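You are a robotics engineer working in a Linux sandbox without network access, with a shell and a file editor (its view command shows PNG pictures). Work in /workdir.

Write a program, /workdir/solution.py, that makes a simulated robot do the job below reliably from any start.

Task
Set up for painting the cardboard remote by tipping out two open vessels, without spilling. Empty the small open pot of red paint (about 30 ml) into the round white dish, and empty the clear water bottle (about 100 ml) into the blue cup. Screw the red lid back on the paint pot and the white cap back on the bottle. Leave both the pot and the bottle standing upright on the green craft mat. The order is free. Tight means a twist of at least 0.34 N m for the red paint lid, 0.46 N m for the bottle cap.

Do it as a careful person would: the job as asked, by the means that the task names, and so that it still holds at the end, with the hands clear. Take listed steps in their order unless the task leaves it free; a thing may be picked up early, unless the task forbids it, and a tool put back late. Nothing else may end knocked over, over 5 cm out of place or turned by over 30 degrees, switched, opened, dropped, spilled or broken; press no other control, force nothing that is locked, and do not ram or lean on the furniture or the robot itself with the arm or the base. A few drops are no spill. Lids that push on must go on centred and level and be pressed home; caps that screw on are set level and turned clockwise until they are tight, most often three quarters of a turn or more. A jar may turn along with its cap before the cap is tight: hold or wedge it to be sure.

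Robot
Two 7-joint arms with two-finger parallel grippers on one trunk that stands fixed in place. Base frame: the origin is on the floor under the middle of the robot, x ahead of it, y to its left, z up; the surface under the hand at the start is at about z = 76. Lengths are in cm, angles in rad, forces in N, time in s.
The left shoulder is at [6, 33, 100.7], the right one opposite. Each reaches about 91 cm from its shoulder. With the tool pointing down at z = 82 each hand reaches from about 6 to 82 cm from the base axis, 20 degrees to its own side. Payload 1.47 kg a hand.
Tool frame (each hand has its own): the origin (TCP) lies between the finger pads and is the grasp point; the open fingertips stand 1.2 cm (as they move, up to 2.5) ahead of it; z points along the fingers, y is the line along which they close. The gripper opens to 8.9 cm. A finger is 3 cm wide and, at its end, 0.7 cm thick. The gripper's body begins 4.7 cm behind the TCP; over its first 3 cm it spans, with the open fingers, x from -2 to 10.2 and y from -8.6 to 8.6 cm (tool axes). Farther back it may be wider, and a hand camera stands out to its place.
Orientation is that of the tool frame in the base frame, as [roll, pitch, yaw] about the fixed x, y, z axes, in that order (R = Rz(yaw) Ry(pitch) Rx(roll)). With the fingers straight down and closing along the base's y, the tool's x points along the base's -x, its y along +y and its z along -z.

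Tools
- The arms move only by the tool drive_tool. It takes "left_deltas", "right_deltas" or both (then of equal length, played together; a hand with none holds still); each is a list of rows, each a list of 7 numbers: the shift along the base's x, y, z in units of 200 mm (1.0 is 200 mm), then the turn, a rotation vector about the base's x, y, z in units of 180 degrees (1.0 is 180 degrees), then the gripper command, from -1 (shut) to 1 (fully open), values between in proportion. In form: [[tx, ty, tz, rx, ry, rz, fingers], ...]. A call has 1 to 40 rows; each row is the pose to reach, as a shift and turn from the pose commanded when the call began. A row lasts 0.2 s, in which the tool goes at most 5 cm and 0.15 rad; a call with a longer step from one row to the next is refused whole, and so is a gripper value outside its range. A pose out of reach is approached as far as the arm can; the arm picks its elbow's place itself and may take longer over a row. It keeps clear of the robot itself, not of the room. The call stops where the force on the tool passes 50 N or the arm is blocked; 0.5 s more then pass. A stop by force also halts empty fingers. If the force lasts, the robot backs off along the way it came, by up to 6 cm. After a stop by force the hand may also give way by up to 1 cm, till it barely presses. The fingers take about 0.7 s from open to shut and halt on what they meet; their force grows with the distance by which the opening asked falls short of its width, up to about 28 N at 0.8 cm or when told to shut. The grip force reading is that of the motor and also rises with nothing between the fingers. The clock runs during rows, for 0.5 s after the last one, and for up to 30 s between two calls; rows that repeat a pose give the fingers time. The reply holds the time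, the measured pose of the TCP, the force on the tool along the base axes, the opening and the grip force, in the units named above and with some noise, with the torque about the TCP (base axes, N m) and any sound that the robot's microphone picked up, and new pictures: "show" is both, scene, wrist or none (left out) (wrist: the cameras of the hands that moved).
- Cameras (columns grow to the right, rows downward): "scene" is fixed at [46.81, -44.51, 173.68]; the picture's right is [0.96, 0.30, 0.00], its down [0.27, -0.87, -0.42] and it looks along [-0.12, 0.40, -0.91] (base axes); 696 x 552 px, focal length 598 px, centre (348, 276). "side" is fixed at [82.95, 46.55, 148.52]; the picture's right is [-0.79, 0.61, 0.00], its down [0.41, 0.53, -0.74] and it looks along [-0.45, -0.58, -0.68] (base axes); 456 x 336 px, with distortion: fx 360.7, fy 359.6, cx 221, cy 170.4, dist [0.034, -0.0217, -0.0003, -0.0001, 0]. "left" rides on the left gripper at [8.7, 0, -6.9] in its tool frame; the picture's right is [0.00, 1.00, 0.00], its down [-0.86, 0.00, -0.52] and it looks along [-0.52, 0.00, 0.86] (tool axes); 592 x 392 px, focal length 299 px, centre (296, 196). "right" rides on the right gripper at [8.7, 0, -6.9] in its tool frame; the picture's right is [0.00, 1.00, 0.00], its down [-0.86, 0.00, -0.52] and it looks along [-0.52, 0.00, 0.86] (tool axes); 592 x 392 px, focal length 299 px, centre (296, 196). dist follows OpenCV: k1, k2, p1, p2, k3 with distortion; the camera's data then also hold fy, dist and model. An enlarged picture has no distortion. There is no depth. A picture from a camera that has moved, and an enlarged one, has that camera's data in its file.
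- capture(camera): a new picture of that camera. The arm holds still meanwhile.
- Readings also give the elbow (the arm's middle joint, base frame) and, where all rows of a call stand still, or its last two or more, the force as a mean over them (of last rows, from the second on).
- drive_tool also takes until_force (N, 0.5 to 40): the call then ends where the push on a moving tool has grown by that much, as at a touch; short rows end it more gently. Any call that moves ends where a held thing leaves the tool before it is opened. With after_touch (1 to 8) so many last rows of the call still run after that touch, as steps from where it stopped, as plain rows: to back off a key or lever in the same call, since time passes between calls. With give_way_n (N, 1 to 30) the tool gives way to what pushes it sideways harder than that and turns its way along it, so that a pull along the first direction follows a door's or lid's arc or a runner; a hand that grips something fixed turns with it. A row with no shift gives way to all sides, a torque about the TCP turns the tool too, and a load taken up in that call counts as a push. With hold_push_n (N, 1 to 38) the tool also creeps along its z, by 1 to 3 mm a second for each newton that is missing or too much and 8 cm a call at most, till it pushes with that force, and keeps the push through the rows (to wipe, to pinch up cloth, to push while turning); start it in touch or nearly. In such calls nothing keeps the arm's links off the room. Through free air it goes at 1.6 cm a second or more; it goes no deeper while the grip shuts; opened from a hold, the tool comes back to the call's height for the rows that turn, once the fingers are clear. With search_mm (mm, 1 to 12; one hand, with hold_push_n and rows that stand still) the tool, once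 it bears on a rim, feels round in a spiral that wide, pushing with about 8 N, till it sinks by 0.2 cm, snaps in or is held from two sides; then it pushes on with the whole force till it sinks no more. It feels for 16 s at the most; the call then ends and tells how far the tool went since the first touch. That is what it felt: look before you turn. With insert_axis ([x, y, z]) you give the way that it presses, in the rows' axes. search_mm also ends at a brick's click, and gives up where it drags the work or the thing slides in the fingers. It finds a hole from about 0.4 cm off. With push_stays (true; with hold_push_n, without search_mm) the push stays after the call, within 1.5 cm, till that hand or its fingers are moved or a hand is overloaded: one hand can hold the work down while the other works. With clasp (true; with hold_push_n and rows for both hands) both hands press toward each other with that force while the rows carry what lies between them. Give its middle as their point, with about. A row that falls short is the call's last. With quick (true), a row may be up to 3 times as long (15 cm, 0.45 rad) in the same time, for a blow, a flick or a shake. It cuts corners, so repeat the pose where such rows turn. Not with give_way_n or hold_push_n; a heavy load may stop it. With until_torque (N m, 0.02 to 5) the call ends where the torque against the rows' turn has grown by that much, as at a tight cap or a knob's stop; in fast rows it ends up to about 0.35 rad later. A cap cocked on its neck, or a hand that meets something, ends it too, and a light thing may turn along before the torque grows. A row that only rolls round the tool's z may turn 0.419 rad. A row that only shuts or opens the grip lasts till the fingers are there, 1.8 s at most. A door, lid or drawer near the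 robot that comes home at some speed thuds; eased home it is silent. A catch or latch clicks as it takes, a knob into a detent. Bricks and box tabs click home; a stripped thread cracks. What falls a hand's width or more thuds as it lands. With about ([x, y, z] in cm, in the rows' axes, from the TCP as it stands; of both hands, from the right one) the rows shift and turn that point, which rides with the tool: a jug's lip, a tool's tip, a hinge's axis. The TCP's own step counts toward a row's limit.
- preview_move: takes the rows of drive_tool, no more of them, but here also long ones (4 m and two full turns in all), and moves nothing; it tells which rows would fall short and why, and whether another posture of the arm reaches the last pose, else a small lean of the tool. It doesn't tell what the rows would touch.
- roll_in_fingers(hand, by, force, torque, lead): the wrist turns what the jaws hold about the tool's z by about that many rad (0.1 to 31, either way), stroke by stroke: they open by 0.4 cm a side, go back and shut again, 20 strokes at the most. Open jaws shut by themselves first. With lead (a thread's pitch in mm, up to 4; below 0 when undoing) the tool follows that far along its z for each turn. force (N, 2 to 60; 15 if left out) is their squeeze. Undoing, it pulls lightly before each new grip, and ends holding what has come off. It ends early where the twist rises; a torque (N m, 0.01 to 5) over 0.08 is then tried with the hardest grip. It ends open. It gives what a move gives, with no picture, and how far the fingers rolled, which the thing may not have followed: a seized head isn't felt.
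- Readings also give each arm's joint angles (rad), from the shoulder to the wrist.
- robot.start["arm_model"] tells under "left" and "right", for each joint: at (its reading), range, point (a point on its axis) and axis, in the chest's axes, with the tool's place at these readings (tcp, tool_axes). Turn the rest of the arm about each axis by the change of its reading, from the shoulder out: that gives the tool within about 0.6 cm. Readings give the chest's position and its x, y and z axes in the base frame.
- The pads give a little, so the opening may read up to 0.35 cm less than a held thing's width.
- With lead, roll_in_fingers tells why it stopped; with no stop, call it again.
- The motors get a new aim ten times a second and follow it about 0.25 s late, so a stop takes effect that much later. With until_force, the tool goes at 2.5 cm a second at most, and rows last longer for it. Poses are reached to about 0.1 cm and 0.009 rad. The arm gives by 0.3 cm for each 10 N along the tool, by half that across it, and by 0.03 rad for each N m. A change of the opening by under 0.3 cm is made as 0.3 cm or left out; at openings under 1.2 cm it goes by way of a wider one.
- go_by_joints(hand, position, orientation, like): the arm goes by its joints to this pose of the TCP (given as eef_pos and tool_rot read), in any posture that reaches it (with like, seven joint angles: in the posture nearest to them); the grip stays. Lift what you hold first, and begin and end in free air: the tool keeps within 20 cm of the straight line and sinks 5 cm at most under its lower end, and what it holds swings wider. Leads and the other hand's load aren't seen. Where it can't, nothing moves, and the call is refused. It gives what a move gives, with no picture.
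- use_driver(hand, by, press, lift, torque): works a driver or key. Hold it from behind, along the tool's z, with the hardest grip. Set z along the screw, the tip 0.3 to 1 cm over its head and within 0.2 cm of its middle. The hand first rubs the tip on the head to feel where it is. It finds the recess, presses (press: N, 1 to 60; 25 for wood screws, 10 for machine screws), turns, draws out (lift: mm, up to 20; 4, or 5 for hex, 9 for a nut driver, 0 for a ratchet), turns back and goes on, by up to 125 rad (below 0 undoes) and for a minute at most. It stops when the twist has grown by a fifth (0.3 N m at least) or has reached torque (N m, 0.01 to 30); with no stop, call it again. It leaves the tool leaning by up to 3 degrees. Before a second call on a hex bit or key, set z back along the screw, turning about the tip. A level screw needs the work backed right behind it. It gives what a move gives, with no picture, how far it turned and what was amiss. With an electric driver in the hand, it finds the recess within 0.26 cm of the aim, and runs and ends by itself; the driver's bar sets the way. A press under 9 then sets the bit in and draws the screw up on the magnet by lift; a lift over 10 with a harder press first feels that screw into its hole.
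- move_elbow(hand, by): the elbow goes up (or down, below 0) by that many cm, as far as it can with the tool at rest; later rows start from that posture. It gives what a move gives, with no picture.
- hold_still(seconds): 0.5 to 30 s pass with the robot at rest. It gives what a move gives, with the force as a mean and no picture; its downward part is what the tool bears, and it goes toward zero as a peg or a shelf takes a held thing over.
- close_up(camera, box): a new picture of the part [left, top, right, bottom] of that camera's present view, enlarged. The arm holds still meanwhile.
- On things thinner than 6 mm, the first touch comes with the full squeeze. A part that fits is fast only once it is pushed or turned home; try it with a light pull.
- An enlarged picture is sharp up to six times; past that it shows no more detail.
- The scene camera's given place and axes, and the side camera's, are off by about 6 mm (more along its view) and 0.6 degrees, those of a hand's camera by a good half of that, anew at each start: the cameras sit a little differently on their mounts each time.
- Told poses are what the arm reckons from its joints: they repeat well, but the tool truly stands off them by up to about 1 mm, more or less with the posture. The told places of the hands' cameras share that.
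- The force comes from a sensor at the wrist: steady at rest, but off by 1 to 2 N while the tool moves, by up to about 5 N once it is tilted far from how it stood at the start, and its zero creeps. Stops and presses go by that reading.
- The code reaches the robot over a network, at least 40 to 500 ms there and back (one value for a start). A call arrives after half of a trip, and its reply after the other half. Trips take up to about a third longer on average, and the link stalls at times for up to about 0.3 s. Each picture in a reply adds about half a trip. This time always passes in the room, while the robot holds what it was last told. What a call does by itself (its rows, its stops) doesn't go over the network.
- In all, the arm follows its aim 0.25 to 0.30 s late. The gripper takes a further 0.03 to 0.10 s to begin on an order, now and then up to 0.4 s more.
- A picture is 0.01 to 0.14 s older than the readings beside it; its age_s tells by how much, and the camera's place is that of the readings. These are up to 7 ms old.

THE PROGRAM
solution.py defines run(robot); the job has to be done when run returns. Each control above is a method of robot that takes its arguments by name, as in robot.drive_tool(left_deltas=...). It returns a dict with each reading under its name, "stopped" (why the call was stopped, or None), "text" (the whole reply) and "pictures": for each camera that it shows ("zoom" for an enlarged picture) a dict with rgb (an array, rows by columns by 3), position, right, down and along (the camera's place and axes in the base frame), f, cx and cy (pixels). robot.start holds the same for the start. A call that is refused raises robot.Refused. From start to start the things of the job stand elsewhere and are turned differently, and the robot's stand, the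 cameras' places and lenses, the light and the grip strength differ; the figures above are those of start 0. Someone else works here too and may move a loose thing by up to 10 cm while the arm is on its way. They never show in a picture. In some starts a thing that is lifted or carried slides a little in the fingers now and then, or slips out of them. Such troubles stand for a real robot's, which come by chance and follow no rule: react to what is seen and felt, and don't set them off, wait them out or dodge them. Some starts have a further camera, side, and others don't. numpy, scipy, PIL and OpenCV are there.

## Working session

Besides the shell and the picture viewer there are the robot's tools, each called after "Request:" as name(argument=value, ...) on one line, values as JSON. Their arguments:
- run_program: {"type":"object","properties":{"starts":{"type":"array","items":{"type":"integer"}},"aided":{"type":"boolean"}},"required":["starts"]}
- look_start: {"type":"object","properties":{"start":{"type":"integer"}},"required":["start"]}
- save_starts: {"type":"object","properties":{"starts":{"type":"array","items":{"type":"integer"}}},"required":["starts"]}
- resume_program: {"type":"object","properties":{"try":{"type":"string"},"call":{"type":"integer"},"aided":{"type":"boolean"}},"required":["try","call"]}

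Start 0 reads:
t: 0.0
left_eef_pos: [38.87, 4.81, 105.6]
left_tool_rot: [3.142, 0.0, 3.142]
left_contact_force: [0.0, 0.0, 0.0]
left_torque: [0.0, 0.0, 0.0]
left_finger_gap: 8.89
left_grasp_force: 0.1
left_joint angles: [0.663, -0.157, 0.042, 1.957, 0.007, 1.344, -2.438]
left_elbow: [6.3, 32.5, 130.49]
right_eef_pos: [35.87, -29.2, 110.45]
right_tool_rot: [3.141, 0.0, -3.14]
right_contact_force: [0.0, 0.0, 0.0]
right_torque: [0.0, 0.0, 0.0]
right_finger_gap: 8.89
right_grasp_force: 0.1
right_joint angles: [1.073, -0.777, -0.581, 2.152, -0.398, 1.67, -2.548]
right_elbow: [0.21, -49.71, 124.69]
chest position: [-0.0, -0.0, 100.7]
chest axes: [[1.0, 0.0003, 0.0], [-0.0003, 1.0, 0.0], [0.0, 0.0, 1.0]]
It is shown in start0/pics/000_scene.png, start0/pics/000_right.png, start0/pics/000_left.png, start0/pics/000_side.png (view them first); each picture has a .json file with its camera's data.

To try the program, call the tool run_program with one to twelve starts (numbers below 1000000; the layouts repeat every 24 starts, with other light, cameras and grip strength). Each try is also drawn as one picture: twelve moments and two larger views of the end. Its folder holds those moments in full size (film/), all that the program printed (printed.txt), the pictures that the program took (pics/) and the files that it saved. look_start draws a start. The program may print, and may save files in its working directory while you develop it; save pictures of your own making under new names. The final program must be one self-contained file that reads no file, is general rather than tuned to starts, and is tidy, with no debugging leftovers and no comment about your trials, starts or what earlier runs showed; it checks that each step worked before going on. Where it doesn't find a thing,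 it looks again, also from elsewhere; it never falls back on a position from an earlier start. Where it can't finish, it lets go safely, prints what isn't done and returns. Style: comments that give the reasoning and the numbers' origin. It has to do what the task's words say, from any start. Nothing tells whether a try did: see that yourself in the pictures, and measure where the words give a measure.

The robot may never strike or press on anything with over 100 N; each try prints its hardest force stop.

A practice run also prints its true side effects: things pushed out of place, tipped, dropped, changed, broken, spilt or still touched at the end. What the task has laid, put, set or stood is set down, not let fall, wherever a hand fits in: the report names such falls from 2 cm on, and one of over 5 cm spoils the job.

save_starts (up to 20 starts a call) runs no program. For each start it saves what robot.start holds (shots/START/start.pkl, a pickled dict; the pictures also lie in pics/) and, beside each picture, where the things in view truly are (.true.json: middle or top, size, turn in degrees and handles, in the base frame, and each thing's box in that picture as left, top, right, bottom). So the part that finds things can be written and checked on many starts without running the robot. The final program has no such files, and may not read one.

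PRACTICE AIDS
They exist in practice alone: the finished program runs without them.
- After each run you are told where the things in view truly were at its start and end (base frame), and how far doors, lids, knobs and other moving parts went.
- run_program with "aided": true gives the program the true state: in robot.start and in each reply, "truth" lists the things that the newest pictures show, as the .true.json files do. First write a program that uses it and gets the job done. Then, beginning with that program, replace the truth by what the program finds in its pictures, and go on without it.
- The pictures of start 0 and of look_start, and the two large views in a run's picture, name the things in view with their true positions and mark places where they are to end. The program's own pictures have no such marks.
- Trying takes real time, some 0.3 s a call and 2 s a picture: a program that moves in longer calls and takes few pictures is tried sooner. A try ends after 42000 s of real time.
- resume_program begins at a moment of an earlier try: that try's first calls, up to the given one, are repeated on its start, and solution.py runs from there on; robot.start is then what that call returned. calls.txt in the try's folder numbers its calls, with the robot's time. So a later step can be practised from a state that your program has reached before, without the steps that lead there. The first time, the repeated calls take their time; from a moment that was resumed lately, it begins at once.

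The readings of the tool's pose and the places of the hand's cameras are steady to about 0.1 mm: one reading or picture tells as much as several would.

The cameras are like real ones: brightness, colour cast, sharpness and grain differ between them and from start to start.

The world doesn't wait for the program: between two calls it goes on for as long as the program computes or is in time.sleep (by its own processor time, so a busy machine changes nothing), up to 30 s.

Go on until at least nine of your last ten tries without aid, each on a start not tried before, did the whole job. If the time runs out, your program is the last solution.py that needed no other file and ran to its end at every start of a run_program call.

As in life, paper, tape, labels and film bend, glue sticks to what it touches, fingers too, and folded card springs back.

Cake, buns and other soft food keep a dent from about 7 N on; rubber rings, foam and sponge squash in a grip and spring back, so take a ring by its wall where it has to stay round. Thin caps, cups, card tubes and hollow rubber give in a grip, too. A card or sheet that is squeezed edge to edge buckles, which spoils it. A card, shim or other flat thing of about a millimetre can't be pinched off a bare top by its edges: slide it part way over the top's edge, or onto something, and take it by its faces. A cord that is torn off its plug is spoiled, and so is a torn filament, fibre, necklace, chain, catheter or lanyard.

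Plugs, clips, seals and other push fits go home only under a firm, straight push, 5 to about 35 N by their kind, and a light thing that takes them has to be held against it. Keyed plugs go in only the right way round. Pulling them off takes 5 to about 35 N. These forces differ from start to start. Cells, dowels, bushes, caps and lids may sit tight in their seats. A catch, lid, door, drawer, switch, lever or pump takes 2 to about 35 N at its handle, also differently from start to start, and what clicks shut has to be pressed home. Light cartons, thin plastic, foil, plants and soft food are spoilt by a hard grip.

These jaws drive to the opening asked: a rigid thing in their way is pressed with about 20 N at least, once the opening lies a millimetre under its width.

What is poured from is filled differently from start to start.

```bash
cd /workdir; ls -laR . | head -50; cat start0/pics/*.json; nproc; free -g; python3 -c "import cv2, scipy, numpy; print(cv2.__version__, scipy.__version__, numpy.__version__)"; python3 --version
```

```text
.:
total 16
drwxr-xr-x  4 agent agent 4096 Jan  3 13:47 .
drwxr-xr-x 22 root  root  4096 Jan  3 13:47 ..
drwxr-xr-x  2 agent agent 4096 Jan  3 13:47 pics
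drwxr-xr-x  3 agent agent 4096 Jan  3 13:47 start0

./pics:
total 8
drwxr-xr-x 2 agent agent 4096 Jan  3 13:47 .
drwxr-xr-x 4 agent agent 4096 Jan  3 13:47 ..

./start0:
total 12
drwxr-xr-x 3 agent agent 4096 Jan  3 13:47 .
drwxr-xr-x 4 agent agent 4096 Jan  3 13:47 ..
drwxr-xr-x 2 agent agent 4096 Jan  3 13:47 pics

./start0/pics:
total 1444
drwxr-xr-x 2 agent agent   4096 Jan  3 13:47 .
drwxr-xr-x 3 agent agent   4096 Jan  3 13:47 ..
-rw-r--r-- 1 agent agent    193 Jan  1  1970 000_left.json
-rw-r--r-- 1 agent agent 313903 Jan  1  1970 000_left.png
-rw-r--r-- 1 agent agent    193 Jan  1  1970 000_right.json
-rw-r--r-- 1 agent agent 321562 Jan  1  1970 000_right.png
-rw-r--r-- 1 agent agent    195 Jan  1  1970 000_scene.json
-rw-r--r-- 1 agent agent 601631 Jan  1  1970 000_scene.png
-rw-r--r-- 1 agent agent    275 Jan  1  1970 000_side.json
-rw-r--r-- 1 agent agent 210157 Jan  1  1970 000_side.png
{"position": [30.34, 4.82, 112.52], "right": [-0.0008, 1.0, 0.0023], "down": [0.8566, -0.0006, 0.5159], "along": [0.5159, 0.0024, -0.8566], "f": 299.0, "cx": 296.0, "cy": 196.0, "age_s": 0.037}{"position": [27.16, -29.2, 117.43], "right": [-0.0013, 1.0, 0.0012], "down": [0.8563, 0.0005, 0.5164], "along": [0.5164, 0.0017, -0.8563], "f": 299.0, "cx": 296.0, "cy": 196.0, "age_s": 0.031}{"position": [46.81, -44.51, 173.68], "right": [0.9553, 0.2956, 0.0], "down": [0.2686, -0.868, -0.4176], "along": [-0.1234, 0.3989, -0.9086], "f": 597.6, "cx": 348.0, "cy": 276.0, "age_s": 0.091}{"position": [82.95, 46.55, 148.52], "right": [-0.7896, 0.6137, 0.0], "down": [0.4145, 0.5334, -0.7374], "along": [-0.4525, -0.5822, -0.6755], "f": 360.7, "cx": 221.0, "cy": 170.4, "fy": 359.6, "dist": [0.034, -0.0217, -0.0003, -0.0001, 0], "model": "radial", "age_s": 0.041}2
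               total        used        free      shared  buff/cache   available
Mem:               3           0           3           0           0           3
Swap:              0           0           0
4.12.0 1.16.1 2.3.5
Python 3.13.15
```

View /workdir/start0/pics/000_scene.png

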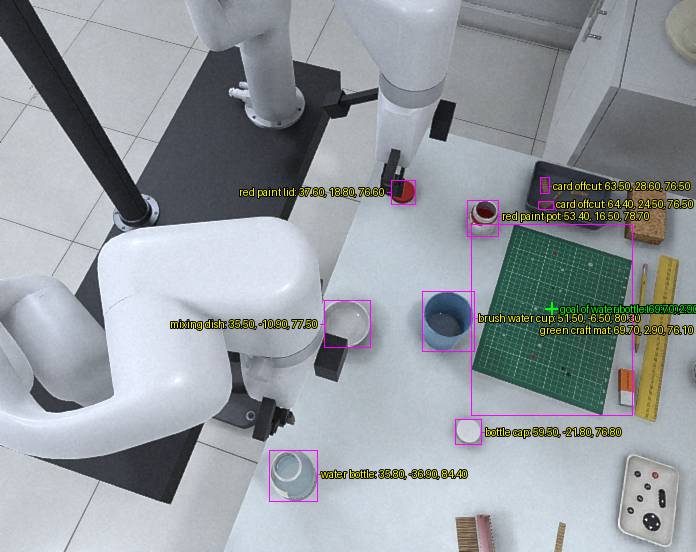

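View /workdir/start0/pics/000_right.png

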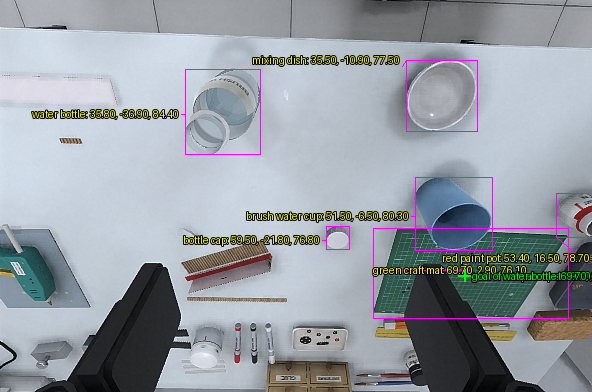

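View /workdir/start0/pics/000_left.png

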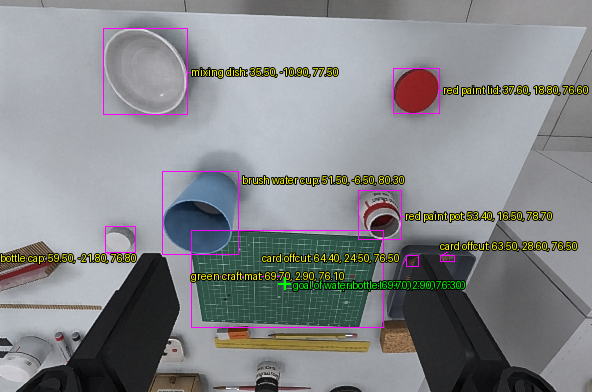

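View /workdir/start0/pics/000_side.png

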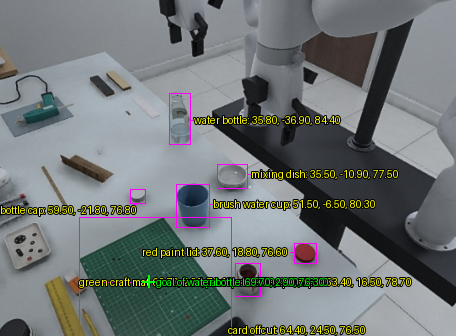

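Request:
save_starts(starts=[0,1,2,3,4,5,6,7,8,9,10,11])

```text
shots/0: start.pkl, pics/000_scene.true.json, pics/000_right.true.json, pics/000_left.true.json, pics/000_side.true.json
shots/1: start.pkl, pics/000_scene.true.json, pics/000_right.true.json, pics/000_left.true.json, pics/000_side.true.json
shots/2: start.pkl, pics/000_scene.true.json, pics/000_right.true.json, pics/000_left.true.json, pics/000_side.true.json
shots/3: start.pkl, pics/000_scene.true.json, pics/000_right.true.json, pics/000_left.true.json, pics/000_side.true.json
shots/4: start.pkl, pics/000_scene.true.json, pics/000_right.true.json, pics/000_left.true.json, pics/000_side.true.json
shots/5: start.pkl, pics/000_scene.true.json, pics/000_right.true.json, pics/000_left.true.json, pics/000_side.true.json
shots/6: start.pkl, pics/000_scene.true.json, pics/000_right.true.json, pics/000_left.true.json, pics/000_side.true.json
shots/7: start.pkl, pics/000_scene.true.json, pics/000_right.true.json, pics/000_left.true.json, pics/000_side.true.json
shots/8: start.pkl, pics/000_scene.true.json, pics/000_right.true.json, pics/000_left.true.json, pics/000_side.true.json
shots/9: start.pkl, pics/000_scene.true.json, pics/000_right.true.json, pics/000_left.true.json, pics/000_side.true.json
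shots/10: start.pkl, pics/000_scene.true.json, pics/000_right.true.json, pics/000_left.true.json, pics/000_side.true.json
shots/11: start.pkl, pics/000_scene.true.json, pics/000_right.true.json, pics/000_left.true.json, pics/000_side.true.json
```

```bash
cd /workdir; ls -R shots/0; cat shots/0/pics/000_scene.true.json; echo; python3 -c "
import pickle
s=pickle.load(open('shots/0/start.pkl','rb'))
for k,v in s.items():
    if k=='pictures':
        for c,p in v.items(): print(c,{a:(b.shape if hasattr(b,'shape') and b.ndim>1 else b) for a,b in p.items()})
    else: print(k,repr(v))
"
```

```text
shots/0:
pics
start.pkl

shots/0/pics:
000_left.json
000_left.png
000_left.true.json
000_right.json
000_right.png
000_right.true.json
000_scene.json
000_scene.png
000_scene.true.json
000_side.json
000_side.png
000_side.true.json
{"time_s": 0.0, "things": [{"name": "red paint pot", "centre": [53.4, 16.5, 78.7], "size": [5.2, 5.2, 5.4], "yaw": -116.0, "tilt": 0, "foot_top_z": [76.0, 81.4], "box": [467, 200, 498, 236]}, {"name": "mixing dish", "centre": [35.5, -10.9, 77.5], "size": [8.5, 8.3, 3.0], "yaw": -93.0, "tilt": 0, "foot_top_z": [76.0, 79.0], "box": [324, 300, 370, 347]}, {"name": "green craft mat", "top": [69.7, 2.9, 76.3], "size": [29.0, 21.0], "yaw": -92.0}, {"name": "water bottle", "centre": [35.8, -36.9, 84.4], "size": [6.4, 6.4, 16.8], "yaw": -85.0, "tilt": 0, "foot_top_z": [76.0, 92.8], "box": [269, 450, 317, 501]}, {"name": "brush water cup", "centre": [51.5, -6.5, 80.3], "size": [8.0, 7.8, 8.5], "yaw": -141.0, "tilt": 0, "foot_top_z": [76.0, 84.5], "box": [422, 291, 474, 351]}, {"name": "red paint lid", "centre": [37.6, 18.8, 76.6], "size": [4.8, 4.7, 1.2], "yaw": -92.0, "tilt": 0, "foot_top_z": [76.0, 77.2], "box": [391, 180, 415, 204]}, {"name": "bottle cap", "centre":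 [59.5, -21.8, 76.8], "size": [3.8, 3.8, 1.6], "yaw": -92.0, "tilt": 0, "foot_top_z": [76.0, 77.6], "box": [455, 419, 481, 444]}, {"name": "green craft mat", "centre": [69.7, 2.9, 76.1], "size": [30.0, 22.0, 0.3], "yaw": -93.0, "tilt": 0, "foot_top_z": [76.0, 76.3], "box": [471, 224, 632, 415]}, {"name": "card offcut", "centre": [64.4, 24.5, 76.5], "size": [2.6, 2.0, 0.2], "yaw": 38.0, "tilt": 0, "foot_top_z": [76.4, 76.6], "box": [538, 201, 553, 209]}, {"name": "card offcut", "centre": [63.5, 28.6, 76.5], "size": [3.4, 1.2, 0.2], "yaw": -67.0, "tilt": 0, "foot_top_z": [76.4, 76.6], "box": [540, 177, 549, 193]}]}
stopped None
text 't: 0.0\nleft_eef_pos: [38.87, 4.81, 105.6]\nleft_tool_rot: [3.142, 0.0, 3.142]\nleft_contact_force: [0.0, 0.0, 0.0]\nleft_torque: [0.0, 0.0, 0.0]\nleft_finger_gap: 8.89\nleft_grasp_force: 0.1\nleft_joint angles: [0.663, -0.157, 0.042, 1.957, 0.007, 1.344, -2.438]\nleft_elbow: [6.3, 32.5, 130.49]\nright_eef_pos: [35.87, -29.2, 110.45]\nright_tool_rot: [3.141, 0.0, -3.14]\nright_contact_force: [0.0, 0.0, 0.0]\nright_torque: [0.0, 0.0, 0.0]\nright_finger_gap: 8.89\nright_grasp_force: 0.1\nright_joint angles: [1.073, -0.777, -0.581, 2.152, -0.398, 1.67, -2.548]\nright_elbow: [0.21, -49.71, 124.69]\nchest position: [-0.0, -0.0, 100.7]\nchest axes: [[1.0, 0.0003, 0.0], [-0.0003, 1.0, 0.0], [0.0, 0.0, 1.0]]'
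t 0.0
left_eef_pos [38.87, 4.81, 105.6]
left_tool_rot [3.142, 0.0, 3.142]
left_contact_force [0.0, 0.0, 0.0]
left_torque [0.0, 0.0, 0.0]
left_finger_gap 8.89
left_grasp_force 0.1
left_joint angles [0.663, -0.157, 0.042, 1.957, 0.007, 1.344, -2.438]
left_elbow [6.3, 32.5, 130.49]
right_eef_pos [35.87, -29.2, 110.45]
right_tool_rot [3.141, 0.0, -3.14]
right_contact_force [0.0, 0.0, 0.0]
right_torque [0.0, 0.0, 0.0]
right_finger_gap 8.89
right_grasp_force 0.1
right_joint angles [1.073, -0.777, -0.581, 2.152, -0.398, 1.67, -2.548]
right_elbow [0.21, -49.71, 124.69]
chest position [-0.0, -0.0, 100.7]
chest axes [[1.0, 0.0003, 0.0], [-0.0003, 1.0, 0.0], [0.0, 0.0, 1.0]]
scene {'position': array([ 46.81, -44.51, 173.68]), 'right': array([0.9553, 0.2956, 0.    ]), 'down': array([ 0.2686, -0.868 , -0.4176]), 'along': array([-0.1234,  0.3989, -0.9086]), 'f': 597.6, 'cx': 348.0, 'cy': 276.0, 'age_s': 0.091, 'rgb': (552, 696, 3)}
right {'position': array([ 27.16, -29.2 , 117.43]), 'right': array([-0.0013,  1.    ,  0.0012]), 'down': array([8.563e-01, 5.000e-04, 5.164e-01]), 'along': array([ 0.5164,  0.0017, -0.8563]), 'f': 299.0, 'cx': 296.0, 'cy': 196.0, 'age_s': 0.031, 'rgb': (392, 592, 3)}
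left {'position': array([ 30.34,   4.82, 112.52]), 'right': array([-8.0e-04,  1.0e+00,  2.3e-03]), 'down': array([ 8.566e-01, -6.000e-04,  5.159e-01]), 'along': array([ 0.5159,  0.0024, -0.8566]), 'f': 299.0, 'cx': 296.0, 'cy': 196.0, 'age_s': 0.037, 'rgb': (392, 592, 3)}
side {'position': array([ 82.95,  46.55, 148.52]), 'right': array([-0.7896,  0.6137,  0.    ]), 'down': array([ 0.4145,  0.5334, -0.7374]), 'along': array([-0.4525, -0.5822, -0.6755]), 'f': 360.7, 'cx': 221.0, 'cy': 170.4, 'fy': 359.6, 'dist': array([ 0.034 , -0.0217, -0.0003, -0.0001,  0.    ]), 'model': 'radial', 'age_s': 0.041, 'rgb': (336, 456, 3)}
arm_model {'left': {'at': [0.66392, -0.1576, 0.04154, 1.95564, 0.00698, 1.34408, -2.43822], 'range': [[-3.05433, 3.05433], [-2.02458, 2.05949], [-3.05433, 3.05433], [-0.05236, 3.15905], [-3.05433, 3.05433], [-1.65806, 3.10669], [-3.05433, 3.05433]], 'point': [[6.0, 33.0, 0.0], [6.0, 33.0, 0.0], [2.38, 35.83, 28.94], [6.32, 32.47, 29.76], [33.07, 9.72, 29.59], [33.07, 9.72, 29.59], [38.86, 4.81, 19.88]], 'axis': [[0.0, 0.0, -1.0], [0.6162, 0.7876, 0.0], [0.1236, -0.0967, -0.9876], [0.6479, 0.7617, 0.0065], [-0.743, 0.6301, 0.2255], [0.6467, 0.7627, -0.0003], [0.0007, -0.0002, 1.0]], 'slides': [False, False, False, False, False, False, False], 'tcp': [38.85, 4.81, 4.9], 'tool_axes': [[-1.0, -0.0001, 0.0007], [-0.0001, 1.0, 0.0002], [-0.0007, 0.0002, -1.0]]}, 'right': {'at': [1.07373, -0.77702, -0.58137, 2.15251, -0.39794, 1.66941, -2.54783], 'range': [[-3.05433, 3.05433], [-2.02458, 2.05949], [-3.05433, 3.05433], [-0.05236, 3.15905], [-3.05433, 3.05433], [-1.65806, 3.10669], [-3.05433, 3.05433]], 'point': [[6.0, -33.0, 0.0], [6.0, -33.0, 0.0], [-3.8, -51.06, 20.89], [0.23, -49.68, 23.97], [29.57, -33.47, 34.43], [29.57, -33.47, 34.43], [35.86, -29.22, 24.72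]], 'axis': [[0.0, 0.0, 1.0], [-0.879, 0.4768, 0.0], [-0.3343, -0.6164, 0.713], [-0.5479, 0.7426, 0.3851], [0.8244, 0.5575, 0.0978], [-0.5601, 0.8284, -0.0005], [-0.0002, -0.0008, -1.0]], 'slides': [False, False, False, False, False, False, False], 'tcp': [35.86, -29.23, 9.74], 'tool_axes': [[-1.0, -0.0007, 0.0002], [-0.0007, 1.0, -0.0008], [-0.0002, -0.0008, -1.0]]}}
```

Request:
save_starts(starts=[12,13,14,15,16,17,18,19,20,21,22,23])

```text
shots/12: start.pkl, pics/000_scene.true.json, pics/000_right.true.json, pics/000_left.true.json, pics/000_side.true.json
shots/13: start.pkl, pics/000_scene.true.json, pics/000_right.true.json, pics/000_left.true.json, pics/000_side.true.json
shots/14: start.pkl, pics/000_scene.true.json, pics/000_right.true.json, pics/000_left.true.json, pics/000_side.true.json
shots/15: start.pkl, pics/000_scene.true.json, pics/000_right.true.json, pics/000_left.true.json, pics/000_side.true.json
shots/16: start.pkl, pics/000_scene.true.json, pics/000_right.true.json, pics/000_left.true.json, pics/000_side.true.json
shots/17: start.pkl, pics/000_scene.true.json, pics/000_right.true.json, pics/000_left.true.json, pics/000_side.true.json
shots/18: start.pkl, pics/000_scene.true.json, pics/000_right.true.json, pics/000_left.true.json, pics/000_side.true.json
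shots/19: start.pkl, pics/000_scene.true.json, pics/000_right.true.json, pics/000_left.true.json, pics/000_side.true.json
shots/20: start.pkl, pics/000_scene.true.json, pics/000_right.true.json, pics/000_left.true.json, pics/000_side.true.json
shots/21: start.pkl, pics/000_scene.true.json, pics/000_right.true.json, pics/000_left.true.json, pics/000_side.true.json
shots/22: start.pkl, pics/000_scene.true.json, pics/000_right.true.json, pics/000_left.true.json, pics/000_side.true.json
shots/23: start.pkl, pics/000_scene.true.json, pics/000_right.true.json, pics/000_left.true.json, pics/000_side.true.json
```

```bash
cd /workdir; cat > tab.py <<'E'
import pickle,json,glob,sys,os
for n in sorted(int(x) for x in os.listdir('shots')):
    s=pickle.load(open(f'shots/{n}/start.pkl','rb'))
    th={}
    for f in glob.glob(f'shots/{n}/pics/*.true.json'):
        for t in json.load(open(f))['things']:
            if 'centre' in t: th[t['name']]=t
    print(n,list(s['pictures']),'L',s['left_eef_pos'],'R',s['right_eef_pos'], s['chest position'], s['chest axes'][0])
    for k in ['red paint pot','red paint lid','mixing dish','water bottle','bottle cap','brush water cup','green craft mat']:
        t=th.get(k)
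        print('    ',k,t and (t['centre'],t['size'],t['yaw'],t['foot_top_z']))
    print('    others',[k for k in th if k not in ['red paint pot','red paint lid','mixing dish','water bottle','bottle cap','brush water cup','green craft mat']])
E
python3 tab.py
```

```text
0 ['scene', 'right', 'left', 'side'] L [38.87, 4.81, 105.6] R [35.87, -29.2, 110.45] [-0.0, -0.0, 100.7] [1.0, 0.0003, 0.0]
     red paint pot ([53.4, 16.5, 78.7], [5.2, 5.2, 5.4], -116.0, [76.0, 81.4])
     red paint lid ([37.6, 18.8, 76.6], [4.8, 4.7, 1.2], -92.0, [76.0, 77.2])
     mixing dish ([35.5, -10.9, 77.5], [8.5, 8.3, 3.0], -93.0, [76.0, 79.0])
     water bottle ([35.8, -36.9, 84.4], [6.4, 6.4, 16.8], -85.0, [76.0, 92.8])
     bottle cap ([59.5, -21.8, 76.8], [3.8, 3.8, 1.6], -92.0, [76.0, 77.6])
     brush water cup ([51.5, -6.5, 80.3], [8.0, 7.8, 8.5], -141.0, [76.0, 84.5])
     green craft mat ([69.7, 2.9, 76.1], [30.0, 22.0, 0.3], -93.0, [76.0, 76.3])
    others ['card offcut']
1 ['scene', 'right', 'left', 'side'] L [38.01, 9.54, 112.46] R [35.3, -16.97, 116.4] [-0.01, 0.01, 100.69] [1.0, 0.0, 0.0]
     red paint pot ([50.7, -3.0, 78.7], [5.2, 5.2, 5.4], -67.0, [76.0, 81.4])
     red paint lid ([38.6, 16.7, 76.6], [4.8, 4.7, 1.2], -93.0, [76.0, 77.2])
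     mixing dish ([49.7, 27.8, 77.5], [8.5, 8.3, 3.0], 11.0, [76.0, 79.0])
     water bottle ([42.4, -26.3, 84.4], [6.4, 6.4, 16.8], -148.0, [76.0, 92.8])
     bottle cap None
     brush water cup ([35.1, 5.0, 80.3], [8.0, 7.8, 8.5], -88.0, [76.0, 84.5])
     green craft mat None
    others []
2 ['scene', 'right', 'left', 'side'] L [38.18, 8.82, 116.97] R [42.54, -25.65, 110.62] [-0.02, -0.01, 100.69] [1.0, -0.0001, 0.0]
     red paint pot ([32.7, 28.3, 78.7], [5.2, 5.2, 5.4], -124.0, [76.0, 81.4])
     red paint lid ([36.1, 18.2, 76.6], [4.8, 4.7, 1.2], -84.0, [76.0, 77.2])
     mixing dish ([41.5, -3.1, 77.5], [8.5, 8.3, 3.0], 92.0, [76.0, 79.0])
     water bottle ([45.8, -28.2, 84.4], [6.4, 6.4, 16.8], 165.0, [76.0, 92.8])
     bottle cap ([63.0, -19.3, 76.8], [3.8, 3.8, 1.6], -84.0, [76.0, 77.6])
     brush water cup ([47.7, -13.9, 80.3], [8.0, 7.8, 8.5], -44.0, [76.0, 84.5])
     green craft mat None
    others []
3 ['scene', 'right', 'left', 'side'] L [40.64, 22.07, 109.75] R [38.63, -6.35, 118.38] [-0.01, -0.01, 100.7] [1.0, 0.0, 0.0]
     red paint pot ([40.0, 40.6, 78.7], [5.2, 5.2, 5.4], -138.0, [76.0, 81.4])
     red paint lid ([34.1, 25.6, 76.6], [4.8, 4.7, 1.2], -84.0, [76.0, 77.2])
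     mixing dish ([42.5, 28.5, 77.5], [8.5, 8.3, 3.0], 17.0, [76.0, 79.0])
     water bottle ([51.7, -18.7, 84.4], [6.4, 6.4, 16.8], 78.0, [76.0, 92.8])
     bottle cap None
     brush water cup ([38.6, -8.3, 80.3], [8.0, 7.8, 8.5], 41.0, [76.0, 84.5])
     green craft mat ([65.5, 7.9, 76.1], [30.0, 22.0, 0.3], -80.0, [76.0, 76.3])
    others ['card offcut', 'scrap tray']
4 ['scene', 'right', 'left', 'side'] L [38.0, 9.41, 111.93] R [36.08, -15.15, 116.67] [-0.01, 0.01, 100.71] [1.0, 0.0003, 0.0]
     red paint pot ([42.8, 33.0, 78.7], [5.2, 5.2, 5.4], 30.0, [76.0, 81.4])
     red paint lid ([36.7, 18.6, 76.6], [4.8, 4.7, 1.2], -86.0, [76.0, 77.2])
     mixing dish ([43.8, 3.3, 77.5], [8.5, 8.3, 3.0], -138.0, [76.0, 79.0])
     water bottle ([58.3, -33.8, 84.4], [6.4, 6.4, 16.8], 104.0, [76.0, 92.8])
     bottle cap None
     brush water cup ([39.3, -19.0, 80.3], [8.0, 7.8, 8.5], 158.0, [76.0, 84.5])
     green craft mat None
    others []
5 ['scene', 'right', 'left', 'side'] L [40.62, 22.24, 108.87] R [42.24, -19.03, 108.16] [-0.01, 0.0, 100.71] [1.0, 0.0004, 0.0]
     red paint pot ([42.5, 31.4, 78.7], [5.2, 5.2, 5.4], -60.0, [76.0, 81.4])
     red paint lid ([34.9, 22.4, 76.6], [4.8, 4.7, 1.2], -84.0, [76.0, 77.2])
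     mixing dish ([49.3, 19.1, 77.5], [8.5, 8.3, 3.0], -26.0, [76.0, 79.0])
     water bottle ([45.2, -35.5, 84.4], [6.4, 6.4, 16.8], 158.0, [76.0, 92.8])
     bottle cap ([62.2, -14.8, 76.8], [3.8, 3.8, 1.6], -84.0, [76.0, 77.6])
     brush water cup ([44.8, 3.5, 80.3], [8.0, 7.8, 8.5], 133.0, [76.0, 84.5])
     green craft mat ([68.9, 11.1, 76.1], [30.0, 22.0, 0.3], -85.0, [76.0, 76.3])
    others ['card offcut', 'scrap tray', 'open glue tube']
6 ['scene', 'right', 'left', 'side'] L [45.76, 6.75, 115.28] R [38.33, -26.03, 112.56] [0.0, 0.01, 100.71] [1.0, 0.0002, 0.0]
     red paint pot ([29.5, 6.1, 78.7], [5.2, 5.2, 5.4], -166.0, [76.0, 81.4])
     red paint lid ([31.3, 16.1, 76.6], [4.8, 4.7, 1.2], -96.0, [76.0, 77.2])
     mixing dish ([40.6, 7.1, 77.5], [8.5, 8.3, 3.0], -1.0, [76.0, 79.0])
     water bottle ([39.6, -38.7, 84.4], [6.4, 6.4, 16.8], -154.0, [76.0, 92.8])
     bottle cap ([50.3, -25.9, 76.8], [3.8, 3.8, 1.6], -96.0, [76.0, 77.6])
     brush water cup ([25.5, -19.5, 80.3], [8.0, 7.8, 8.5], -23.0, [76.0, 84.5])
     green craft mat ([62.2, -1.9, 76.1], [30.0, 22.0, 0.3], -97.0, [76.0, 76.3])
    others ['card offcut', 'scrap tray', 'remote shell', 'cover panel']
7 ['scene', 'right', 'left', 'side'] L [37.15, 12.42, 114.54] R [34.93, -17.64, 116.38] [0.0, 0.01, 100.71] [1.0, -0.0002, 0.0]
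     red paint pot ([33.7, 30.4, 78.7], [5.2, 5.2, 5.4], 51.0, [76.0, 81.4])
     red paint lid ([32.1, 17.3, 76.6], [4.8, 4.7, 1.2], -95.0, [76.0, 77.2])
     mixing dish ([43.8, 16.1, 77.5], [8.5, 8.3, 3.0], 6.0, [76.0, 79.0])
     water bottle ([40.5, -44.4, 84.4], [6.4, 6.4, 16.8], 163.0, [76.0, 92.8])
     bottle cap ([51.8, -24.4, 76.8], [3.8, 3.8, 1.6], -95.0, [76.0, 77.6])
     brush water cup ([42.7, -17.1, 80.3], [8.0, 7.8, 8.5], -162.0, [76.0, 84.5])
     green craft mat None
    others ['card offcut']
8 ['scene', 'right', 'left', 'side'] L [46.26, -0.99, 108.09] R [40.07, -42.09, 112.33] [-0.01, 0.01, 100.72] [1.0, 0.0, 0.0]
     red paint pot ([47.7, 16.3, 78.7], [5.2, 5.2, 5.4], -152.0, [76.0, 81.4])
     red paint lid ([31.5, 11.7, 76.6], [4.8, 4.7, 1.2], -93.0, [76.0, 77.2])
     mixing dish ([38.0, -7.8, 77.5], [8.5, 8.3, 3.0], -139.0, [76.0, 79.0])
     water bottle ([27.6, -41.5, 84.4], [6.4, 6.4, 16.8], 79.0, [76.0, 92.8])
     bottle cap ([52.7, -29.3, 76.8], [3.8, 3.8, 1.6], -93.0, [76.0, 77.6])
     brush water cup ([27.3, -24.1, 80.3], [8.0, 7.8, 8.5], 109.0, [76.0, 84.5])
     green craft mat ([63.3, -4.7, 76.1], [30.0, 22.0, 0.3], -94.0, [76.0, 76.3])
    others ['card offcut', 'open glue tube', 'scrap tray', 'cover panel', 'remote shell']
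9 ['scene', 'right', 'left', 'side'] L [41.24, 20.9, 108.53] R [37.33, -11.66, 108.71] [-0.01, -0.01, 100.72] [1.0, 0.0, 0.0]
     red paint pot ([31.7, 31.8, 78.7], [5.2, 5.2, 5.4], 70.0, [76.0, 81.4])
     red paint lid ([34.3, 20.3, 76.6], [4.8, 4.7, 1.2], -84.0, [76.0, 77.2])
     mixing dish ([48.5, 28.6, 77.5], [8.5, 8.3, 3.0], 38.0, [76.0, 79.0])
     water bottle ([36.4, -13.0, 84.4], [6.4, 6.4, 16.8], 157.0, [76.0, 92.8])
     bottle cap ([61.6, -16.9, 76.8], [3.8, 3.8, 1.6], -84.0, [76.0, 77.6])
     brush water cup ([48.2, -1.9, 80.3], [8.0, 7.8, 8.5], -25.0, [76.0, 84.5])
     green craft mat ([68.3, 9.0, 76.1], [30.0, 22.0, 0.3], -85.0, [76.0, 76.3])
    others ['card offcut', 'scrap tray']
10 ['scene', 'right', 'left', 'side'] L [35.25, 17.06, 117.83] R [36.98, -12.81, 117.07] [0.02, 0.02, 100.71] [1.0, 0.0003, 0.0]
     red paint pot ([47.3, 26.5, 78.7], [5.2, 5.2, 5.4], 20.0, [76.0, 81.4])
     red paint lid ([35.3, 18.5, 76.6], [4.8, 4.7, 1.2], -95.0, [76.0, 77.2])
     mixing dish ([49.0, 4.3, 77.5], [8.5, 8.3, 3.0], -90.0, [76.0, 79.0])
     water bottle ([33.7, -16.6, 84.4], [6.4, 6.4, 16.8], 145.0, [76.0, 92.8])
     bottle cap ([54.8, -23.4, 76.8], [3.8, 3.8, 1.6], -95.0, [76.0, 77.6])
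     brush water cup ([38.1, 2.3, 80.3], [8.0, 7.8, 8.5], 7.0, [76.0, 84.5])
     green craft mat None
    others []
11 ['scene', 'right', 'left', 'side'] L [45.74, 7.34, 114.47] R [44.19, -43.83, 114.49] [-0.0, 0.0, 100.69] [1.0, 0.0002, 0.0]
     red paint pot ([40.6, 19.4, 78.7], [5.2, 5.2, 5.4], 0.0, [76.0, 81.4])
     red paint lid ([30.7, 10.3, 76.6], [4.8, 4.7, 1.2], -96.0, [76.0, 77.2])
     mixing dish ([43.3, 0.3, 77.5], [8.5, 8.3, 3.0], 6.0, [76.0, 79.0])
     water bottle ([39.5, -51.4, 84.4], [6.4, 6.4, 16.8], 10.0, [76.0, 92.8])
     bottle cap ([49.7, -31.8, 76.8], [3.8, 3.8, 1.6], -96.0, [76.0, 77.6])
     brush water cup ([26.8, -11.7, 80.3], [8.0, 7.8, 8.5], 20.0, [76.0, 84.5])
     green craft mat None
    others ['remote shell', 'card offcut', 'cover panel', 'open glue tube', 'scrap tray']
12 ['scene', 'right', 'left', 'side'] L [37.88, 26.61, 111.81] R [38.37, -7.78, 113.36] [0.01, -0.0, 100.71] [1.0, -0.0003, 0.0]
     red paint pot ([42.4, 28.6, 78.7], [5.2, 5.2, 5.4], 91.0, [76.0, 81.4])
     red paint lid ([29.0, 21.2, 76.6], [4.8, 4.7, 1.2], -87.0, [76.0, 77.2])
     mixing dish ([32.4, 31.5, 77.5], [8.5, 8.3, 3.0], 86.0, [76.0, 79.0])
     water bottle ([37.0, -15.4, 84.4], [6.4, 6.4, 16.8], -75.0, [76.0, 92.8])
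     bottle cap ([54.4, -17.3, 76.8], [3.8, 3.8, 1.6], -87.0, [76.0, 77.6])
     brush water cup ([33.2, -3.6, 80.3], [8.0, 7.8, 8.5], -62.0, [76.0, 84.5])
     green craft mat None
    others ['card offcut', 'scrap tray']
13 ['scene', 'right', 'left', 'side'] L [36.17, 28.85, 109.79] R [38.88, -4.64, 108.16] [0.01, 0.0, 100.71] [1.0, 0.0, 0.0]
     red paint pot ([26.4, 29.3, 78.7], [5.2, 5.2, 5.4], 115.0, [76.0, 81.4])
     red paint lid ([27.3, 16.9, 76.6], [4.8, 4.7, 1.2], -83.0, [76.0, 77.2])
     mixing dish ([37.5, 18.6, 77.5], [8.5, 8.3, 3.0], 97.0, [76.0, 79.0])
     water bottle ([36.3, 0.6, 84.4], [6.4, 6.4, 16.8], -107.0, [76.0, 92.8])
     bottle cap ([55.0, -20.0, 76.8], [3.8, 3.8, 1.6], -83.0, [76.0, 77.6])
     brush water cup ([26.4, -4.3, 80.3], [8.0, 7.8, 8.5], -88.0, [76.0, 84.5])
     green craft mat ([58.7, 2.5, 76.1], [30.0, 22.0, 0.3], 90.0, [76.0, 76.3])
    others ['card offcut', 'scrap tray']
14 ['scene', 'right', 'left', 'side'] L [37.97, 9.64, 118.47] R [38.38, -25.93, 110.27] [-0.01, 0.01, 100.69] [1.0, 0.0, 0.0]
     red paint pot ([46.0, 17.0, 78.7], [5.2, 5.2, 5.4], -48.0, [76.0, 81.4])
     red paint lid ([32.3, 13.5, 76.6], [4.8, 4.7, 1.2], -97.0, [76.0, 77.2])
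     mixing dish ([31.0, 4.1, 77.5], [8.5, 8.3, 3.0], -17.0, [76.0, 79.0])
     water bottle ([34.1, -37.3, 84.4], [6.4, 6.4, 16.8], 36.0, [76.0, 92.8])
     bottle cap ([50.3, -29.0, 76.8], [3.8, 3.8, 1.6], -97.0, [76.0, 77.6])
     brush water cup ([28.5, -10.0, 80.3], [8.0, 7.8, 8.5], 82.0, [76.0, 84.5])
     green craft mat None
    others ['remote shell', 'cover panel']
15 ['scene', 'right', 'left', 'side'] L [37.4, 11.7, 116.69] R [33.93, -19.6, 115.8] [0.0, 0.0, 100.7] [1.0, 0.0004, 0.0]
     red paint pot ([29.8, 29.9, 78.7], [5.2, 5.2, 5.4], -126.0, [76.0, 81.4])
     red paint lid ([28.4, 17.0, 76.6], [4.8, 4.7, 1.2], -83.0, [76.0, 77.2])
     mixing dish ([39.3, 3.0, 77.5], [8.5, 8.3, 3.0], 98.0, [76.0, 79.0])
     water bottle ([44.4, -35.2, 84.4], [6.4, 6.4, 16.8], -180.0, [76.0, 92.8])
     bottle cap ([56.1, -19.9, 76.8], [3.8, 3.8, 1.6], -83.0, [76.0, 77.6])
     brush water cup ([40.7, -10.1, 80.3], [8.0, 7.8, 8.5], -98.0, [76.0, 84.5])
     green craft mat None
    others []
16 ['scene', 'right', 'left', 'side'] L [31.78, 3.85, 116.83] R [32.98, -21.14, 115.13] [-0.01, -0.01, 100.68] [1.0, 0.0002, 0.0]
     red paint pot ([38.3, 21.7, 78.7], [5.2, 5.2, 5.4], -110.0, [76.0, 81.4])
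     red paint lid ([34.7, 10.2, 76.6], [4.8, 4.7, 1.2], -96.0, [76.0, 77.2])
     mixing dish ([42.0, -3.9, 77.5], [8.5, 8.3, 3.0], -175.0, [76.0, 79.0])
     water bottle ([45.6, -29.3, 84.4], [6.4, 6.4, 16.8], 165.0, [76.0, 92.8])
     bottle cap ([53.8, -31.8, 76.8], [3.8, 3.8, 1.6], -96.0, [76.0, 77.6])
     brush water cup ([38.6, -17.1, 80.3], [8.0, 7.8, 8.5], -146.0, [76.0, 84.5])
     green craft mat None
    others []
17 ['scene', 'right', 'left', 'side'] L [39.78, 23.69, 108.25] R [38.18, -8.63, 116.68] [0.0, -0.0, 100.7] [1.0, -0.0003, 0.0]
     red paint pot ([52.5, 27.9, 78.7], [5.2, 5.2, 5.4], 136.0, [76.0, 81.4])
     red paint lid ([37.8, 19.5, 76.6], [4.8, 4.7, 1.2], -92.0, [76.0, 77.2])
     mixing dish ([49.0, 14.3, 77.5], [8.5, 8.3, 3.0], 177.0, [76.0, 79.0])
     water bottle ([38.8, -5.1, 84.4], [6.4, 6.4, 16.8], 95.0, [76.0, 92.8])
     bottle cap None
     brush water cup ([50.8, -5.2, 80.3], [8.0, 7.8, 8.5], 117.0, [76.0, 84.5])
     green craft mat None
    others ['card offcut', 'scrap tray']
18 ['scene', 'right', 'left', 'side'] L [38.78, 5.43, 108.33] R [32.51, -21.8, 116.28] [-0.0, -0.0, 100.71] [1.0, 0.0001, 0.0]
     red paint pot ([46.7, 28.0, 78.7], [5.2, 5.2, 5.4], 126.0, [76.0, 81.4])
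     red paint lid ([33.4, 14.3, 76.6], [4.8, 4.7, 1.2], -92.0, [76.0, 77.2])
     mixing dish ([48.6, -11.3, 77.5], [8.5, 8.3, 3.0], 7.0, [76.0, 79.0])
     water bottle ([44.2, -35.7, 84.4], [6.4, 6.4, 16.8], 49.0, [76.0, 92.8])
     bottle cap None
     brush water cup ([36.3, -16.1, 80.3], [8.0, 7.8, 8.5], 79.0, [76.0, 84.5])
     green craft mat ([65.4, -1.8, 76.1], [30.0, 22.0, 0.3], -93.0, [76.0, 76.3])
    others ['card offcut', 'scrap tray']
19 ['scene', 'right', 'left', 'side'] L [41.03, 21.51, 115.27] R [35.07, -17.49, 112.89] [-0.0, 0.0, 100.7] [1.0, -0.0004, 0.0]
     red paint pot ([32.2, 27.7, 78.7], [5.2, 5.2, 5.4], 178.0, [76.0, 81.4])
     red paint lid ([30.9, 19.3, 76.6], [4.8, 4.7, 1.2], -88.0, [76.0, 77.2])
     mixing dish ([45.5, 28.8, 77.5], [8.5, 8.3, 3.0], -63.0, [76.0, 79.0])
     water bottle ([39.4, -22.7, 84.4], [6.4, 6.4, 16.8], 172.0, [76.0, 92.8])
     bottle cap ([55.2, -20.0, 76.8], [3.8, 3.8, 1.6], -88.0, [76.0, 77.6])
     brush water cup ([35.1, -8.8, 80.3], [8.0, 7.8, 8.5], 54.0, [76.0, 84.5])
     green craft mat None
    others ['card offcut', 'scrap tray']
20 ['scene', 'right', 'left', 'side'] L [36.29, 14.81, 110.07] R [33.81, -19.85, 116.01] [-0.01, -0.02, 100.69] [1.0, 0.0, 0.0]
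     red paint pot ([45.1, 26.3, 78.7], [5.2, 5.2, 5.4], -95.0, [76.0, 81.4])
     red paint lid ([29.1, 16.7, 76.6], [4.8, 4.7, 1.2], -90.0, [76.0, 77.2])
     mixing dish ([26.2, -4.3, 77.5], [8.5, 8.3, 3.0], -19.0, [76.0, 79.0])
     water bottle ([41.3, -15.2, 84.4], [6.4, 6.4, 16.8], 164.0, [76.0, 92.8])
     bottle cap ([52.0, -23.4, 76.8], [3.8, 3.8, 1.6], -90.0, [76.0, 77.6])
     brush water cup ([28.1, -18.0, 80.3], [8.0, 7.8, 8.5], -89.0, [76.0, 84.5])
     green craft mat ([53.4, 2.9, 76.1], [30.0, 22.0, 0.3], 7.0, [76.0, 76.3])
    others ['card offcut', 'scrap tray']
21 ['scene', 'right', 'left', 'side'] L [38.46, 7.32, 108.52] R [35.59, -29.6, 114.67] [-0.0, 0.0, 100.7] [1.0, -0.0004, 0.0]
     red paint pot ([55.8, 25.1, 78.7], [5.2, 5.2, 5.4], 49.0, [76.0, 81.4])
     red paint lid ([39.3, 14.9, 76.6], [4.8, 4.7, 1.2], -95.0, [76.0, 77.2])
     mixing dish ([38.0, 3.9, 77.5], [8.5, 8.3, 3.0], 174.0, [76.0, 79.0])
     water bottle ([32.9, -44.0, 84.4], [6.4, 6.4, 16.8], 149.0, [76.0, 92.8])
     bottle cap ([58.7, -27.0, 76.8], [3.8, 3.8, 1.6], -95.0, [76.0, 77.6])
     brush water cup ([39.1, -19.2, 80.3], [8.0, 7.8, 8.5], -13.0, [76.0, 84.5])
     green craft mat None
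    others ['card offcut']
22 ['scene', 'right', 'left', 'side'] L [37.44, 11.54, 107.79] R [32.55, -21.86, 113.28] [-0.02, 0.0, 100.7] [1.0, 0.0004, 0.0]
     red paint pot ([36.0, 26.2, 78.7], [5.2, 5.2, 5.4], 121.0, [76.0, 81.4])
     red paint lid ([29.2, 14.1, 76.6], [4.8, 4.7, 1.2], -89.0, [76.0, 77.2])
     mixing dish ([38.9, 9.1, 77.5], [8.5, 8.3, 3.0], 120.0, [76.0, 79.0])
     water bottle ([45.7, -42.9, 84.4], [6.4, 6.4, 16.8], 157.0, [76.0, 92.8])
     bottle cap ([52.8, -25.5, 76.8], [3.8, 3.8, 1.6], -89.0, [76.0, 77.6])
     brush water cup ([36.1, -13.3, 80.3], [8.0, 7.8, 8.5], 32.0, [76.0, 84.5])
     green craft mat ([61.9, -0.4, 76.1], [30.0, 22.0, 0.3], -91.0, [76.0, 76.3])
    others ['card offcut', 'scrap tray']
23 ['scene', 'right', 'left', 'side'] L [33.92, 19.56, 112.83] R [36.07, -15.23, 111.83] [-0.01, 0.0, 100.69] [1.0, -0.0001, 0.0]
     red paint pot ([29.5, 24.8, 78.7], [5.2, 5.2, 5.4], 41.0, [76.0, 81.4])
     red paint lid ([29.5, 16.0, 76.6], [4.8, 4.7, 1.2], -87.0, [76.0, 77.2])
     mixing dish ([45.4, 16.8, 77.5], [8.5, 8.3, 3.0], -82.0, [76.0, 79.0])
     water bottle ([34.0, -9.2, 84.4], [6.4, 6.4, 16.8], 1.0, [76.0, 92.8])
     bottle cap ([54.6, -22.7, 76.8], [3.8, 3.8, 1.6], -87.0, [76.0, 77.6])
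     brush water cup ([32.7, -19.5, 80.3], [8.0, 7.8, 8.5], 23.0, [76.0, 84.5])
     green craft mat None
    others ['card offcut', 'scrap tray']
```

```bash
cd /workdir; mkdir -p tmp; cat > mont.py <<'E'
import pickle,sys,numpy as np,cv2
cam=sys.argv[1]; ns=[int(x) for x in sys.argv[4:]]; cols=int(sys.argv[2]); out=sys.argv[3]
ims=[]
for n in ns:
    s=pickle.load(open(f'shots/{n}/start.pkl','rb'))
    im=s['pictures'][cam]['rgb'][:,:,::-1].copy()
    cv2.putText(im,str(n),(5,25),0,0.9,(0,255,255),2)
    ims.append(im)
while len(ims)%cols: ims.append(ims[0]*0)
cv2.imwrite(out,np.vstack([np.hstack(ims[i:i+cols]) for i in range(0,len(ims),cols)]))
E
python3 mont.py scene 3 tmp/a.png 0 1 2 3 4 5; python3 mont.py scene 3 tmp/b.png 6 7 8 9 13 20
```

```text
(no output)
```

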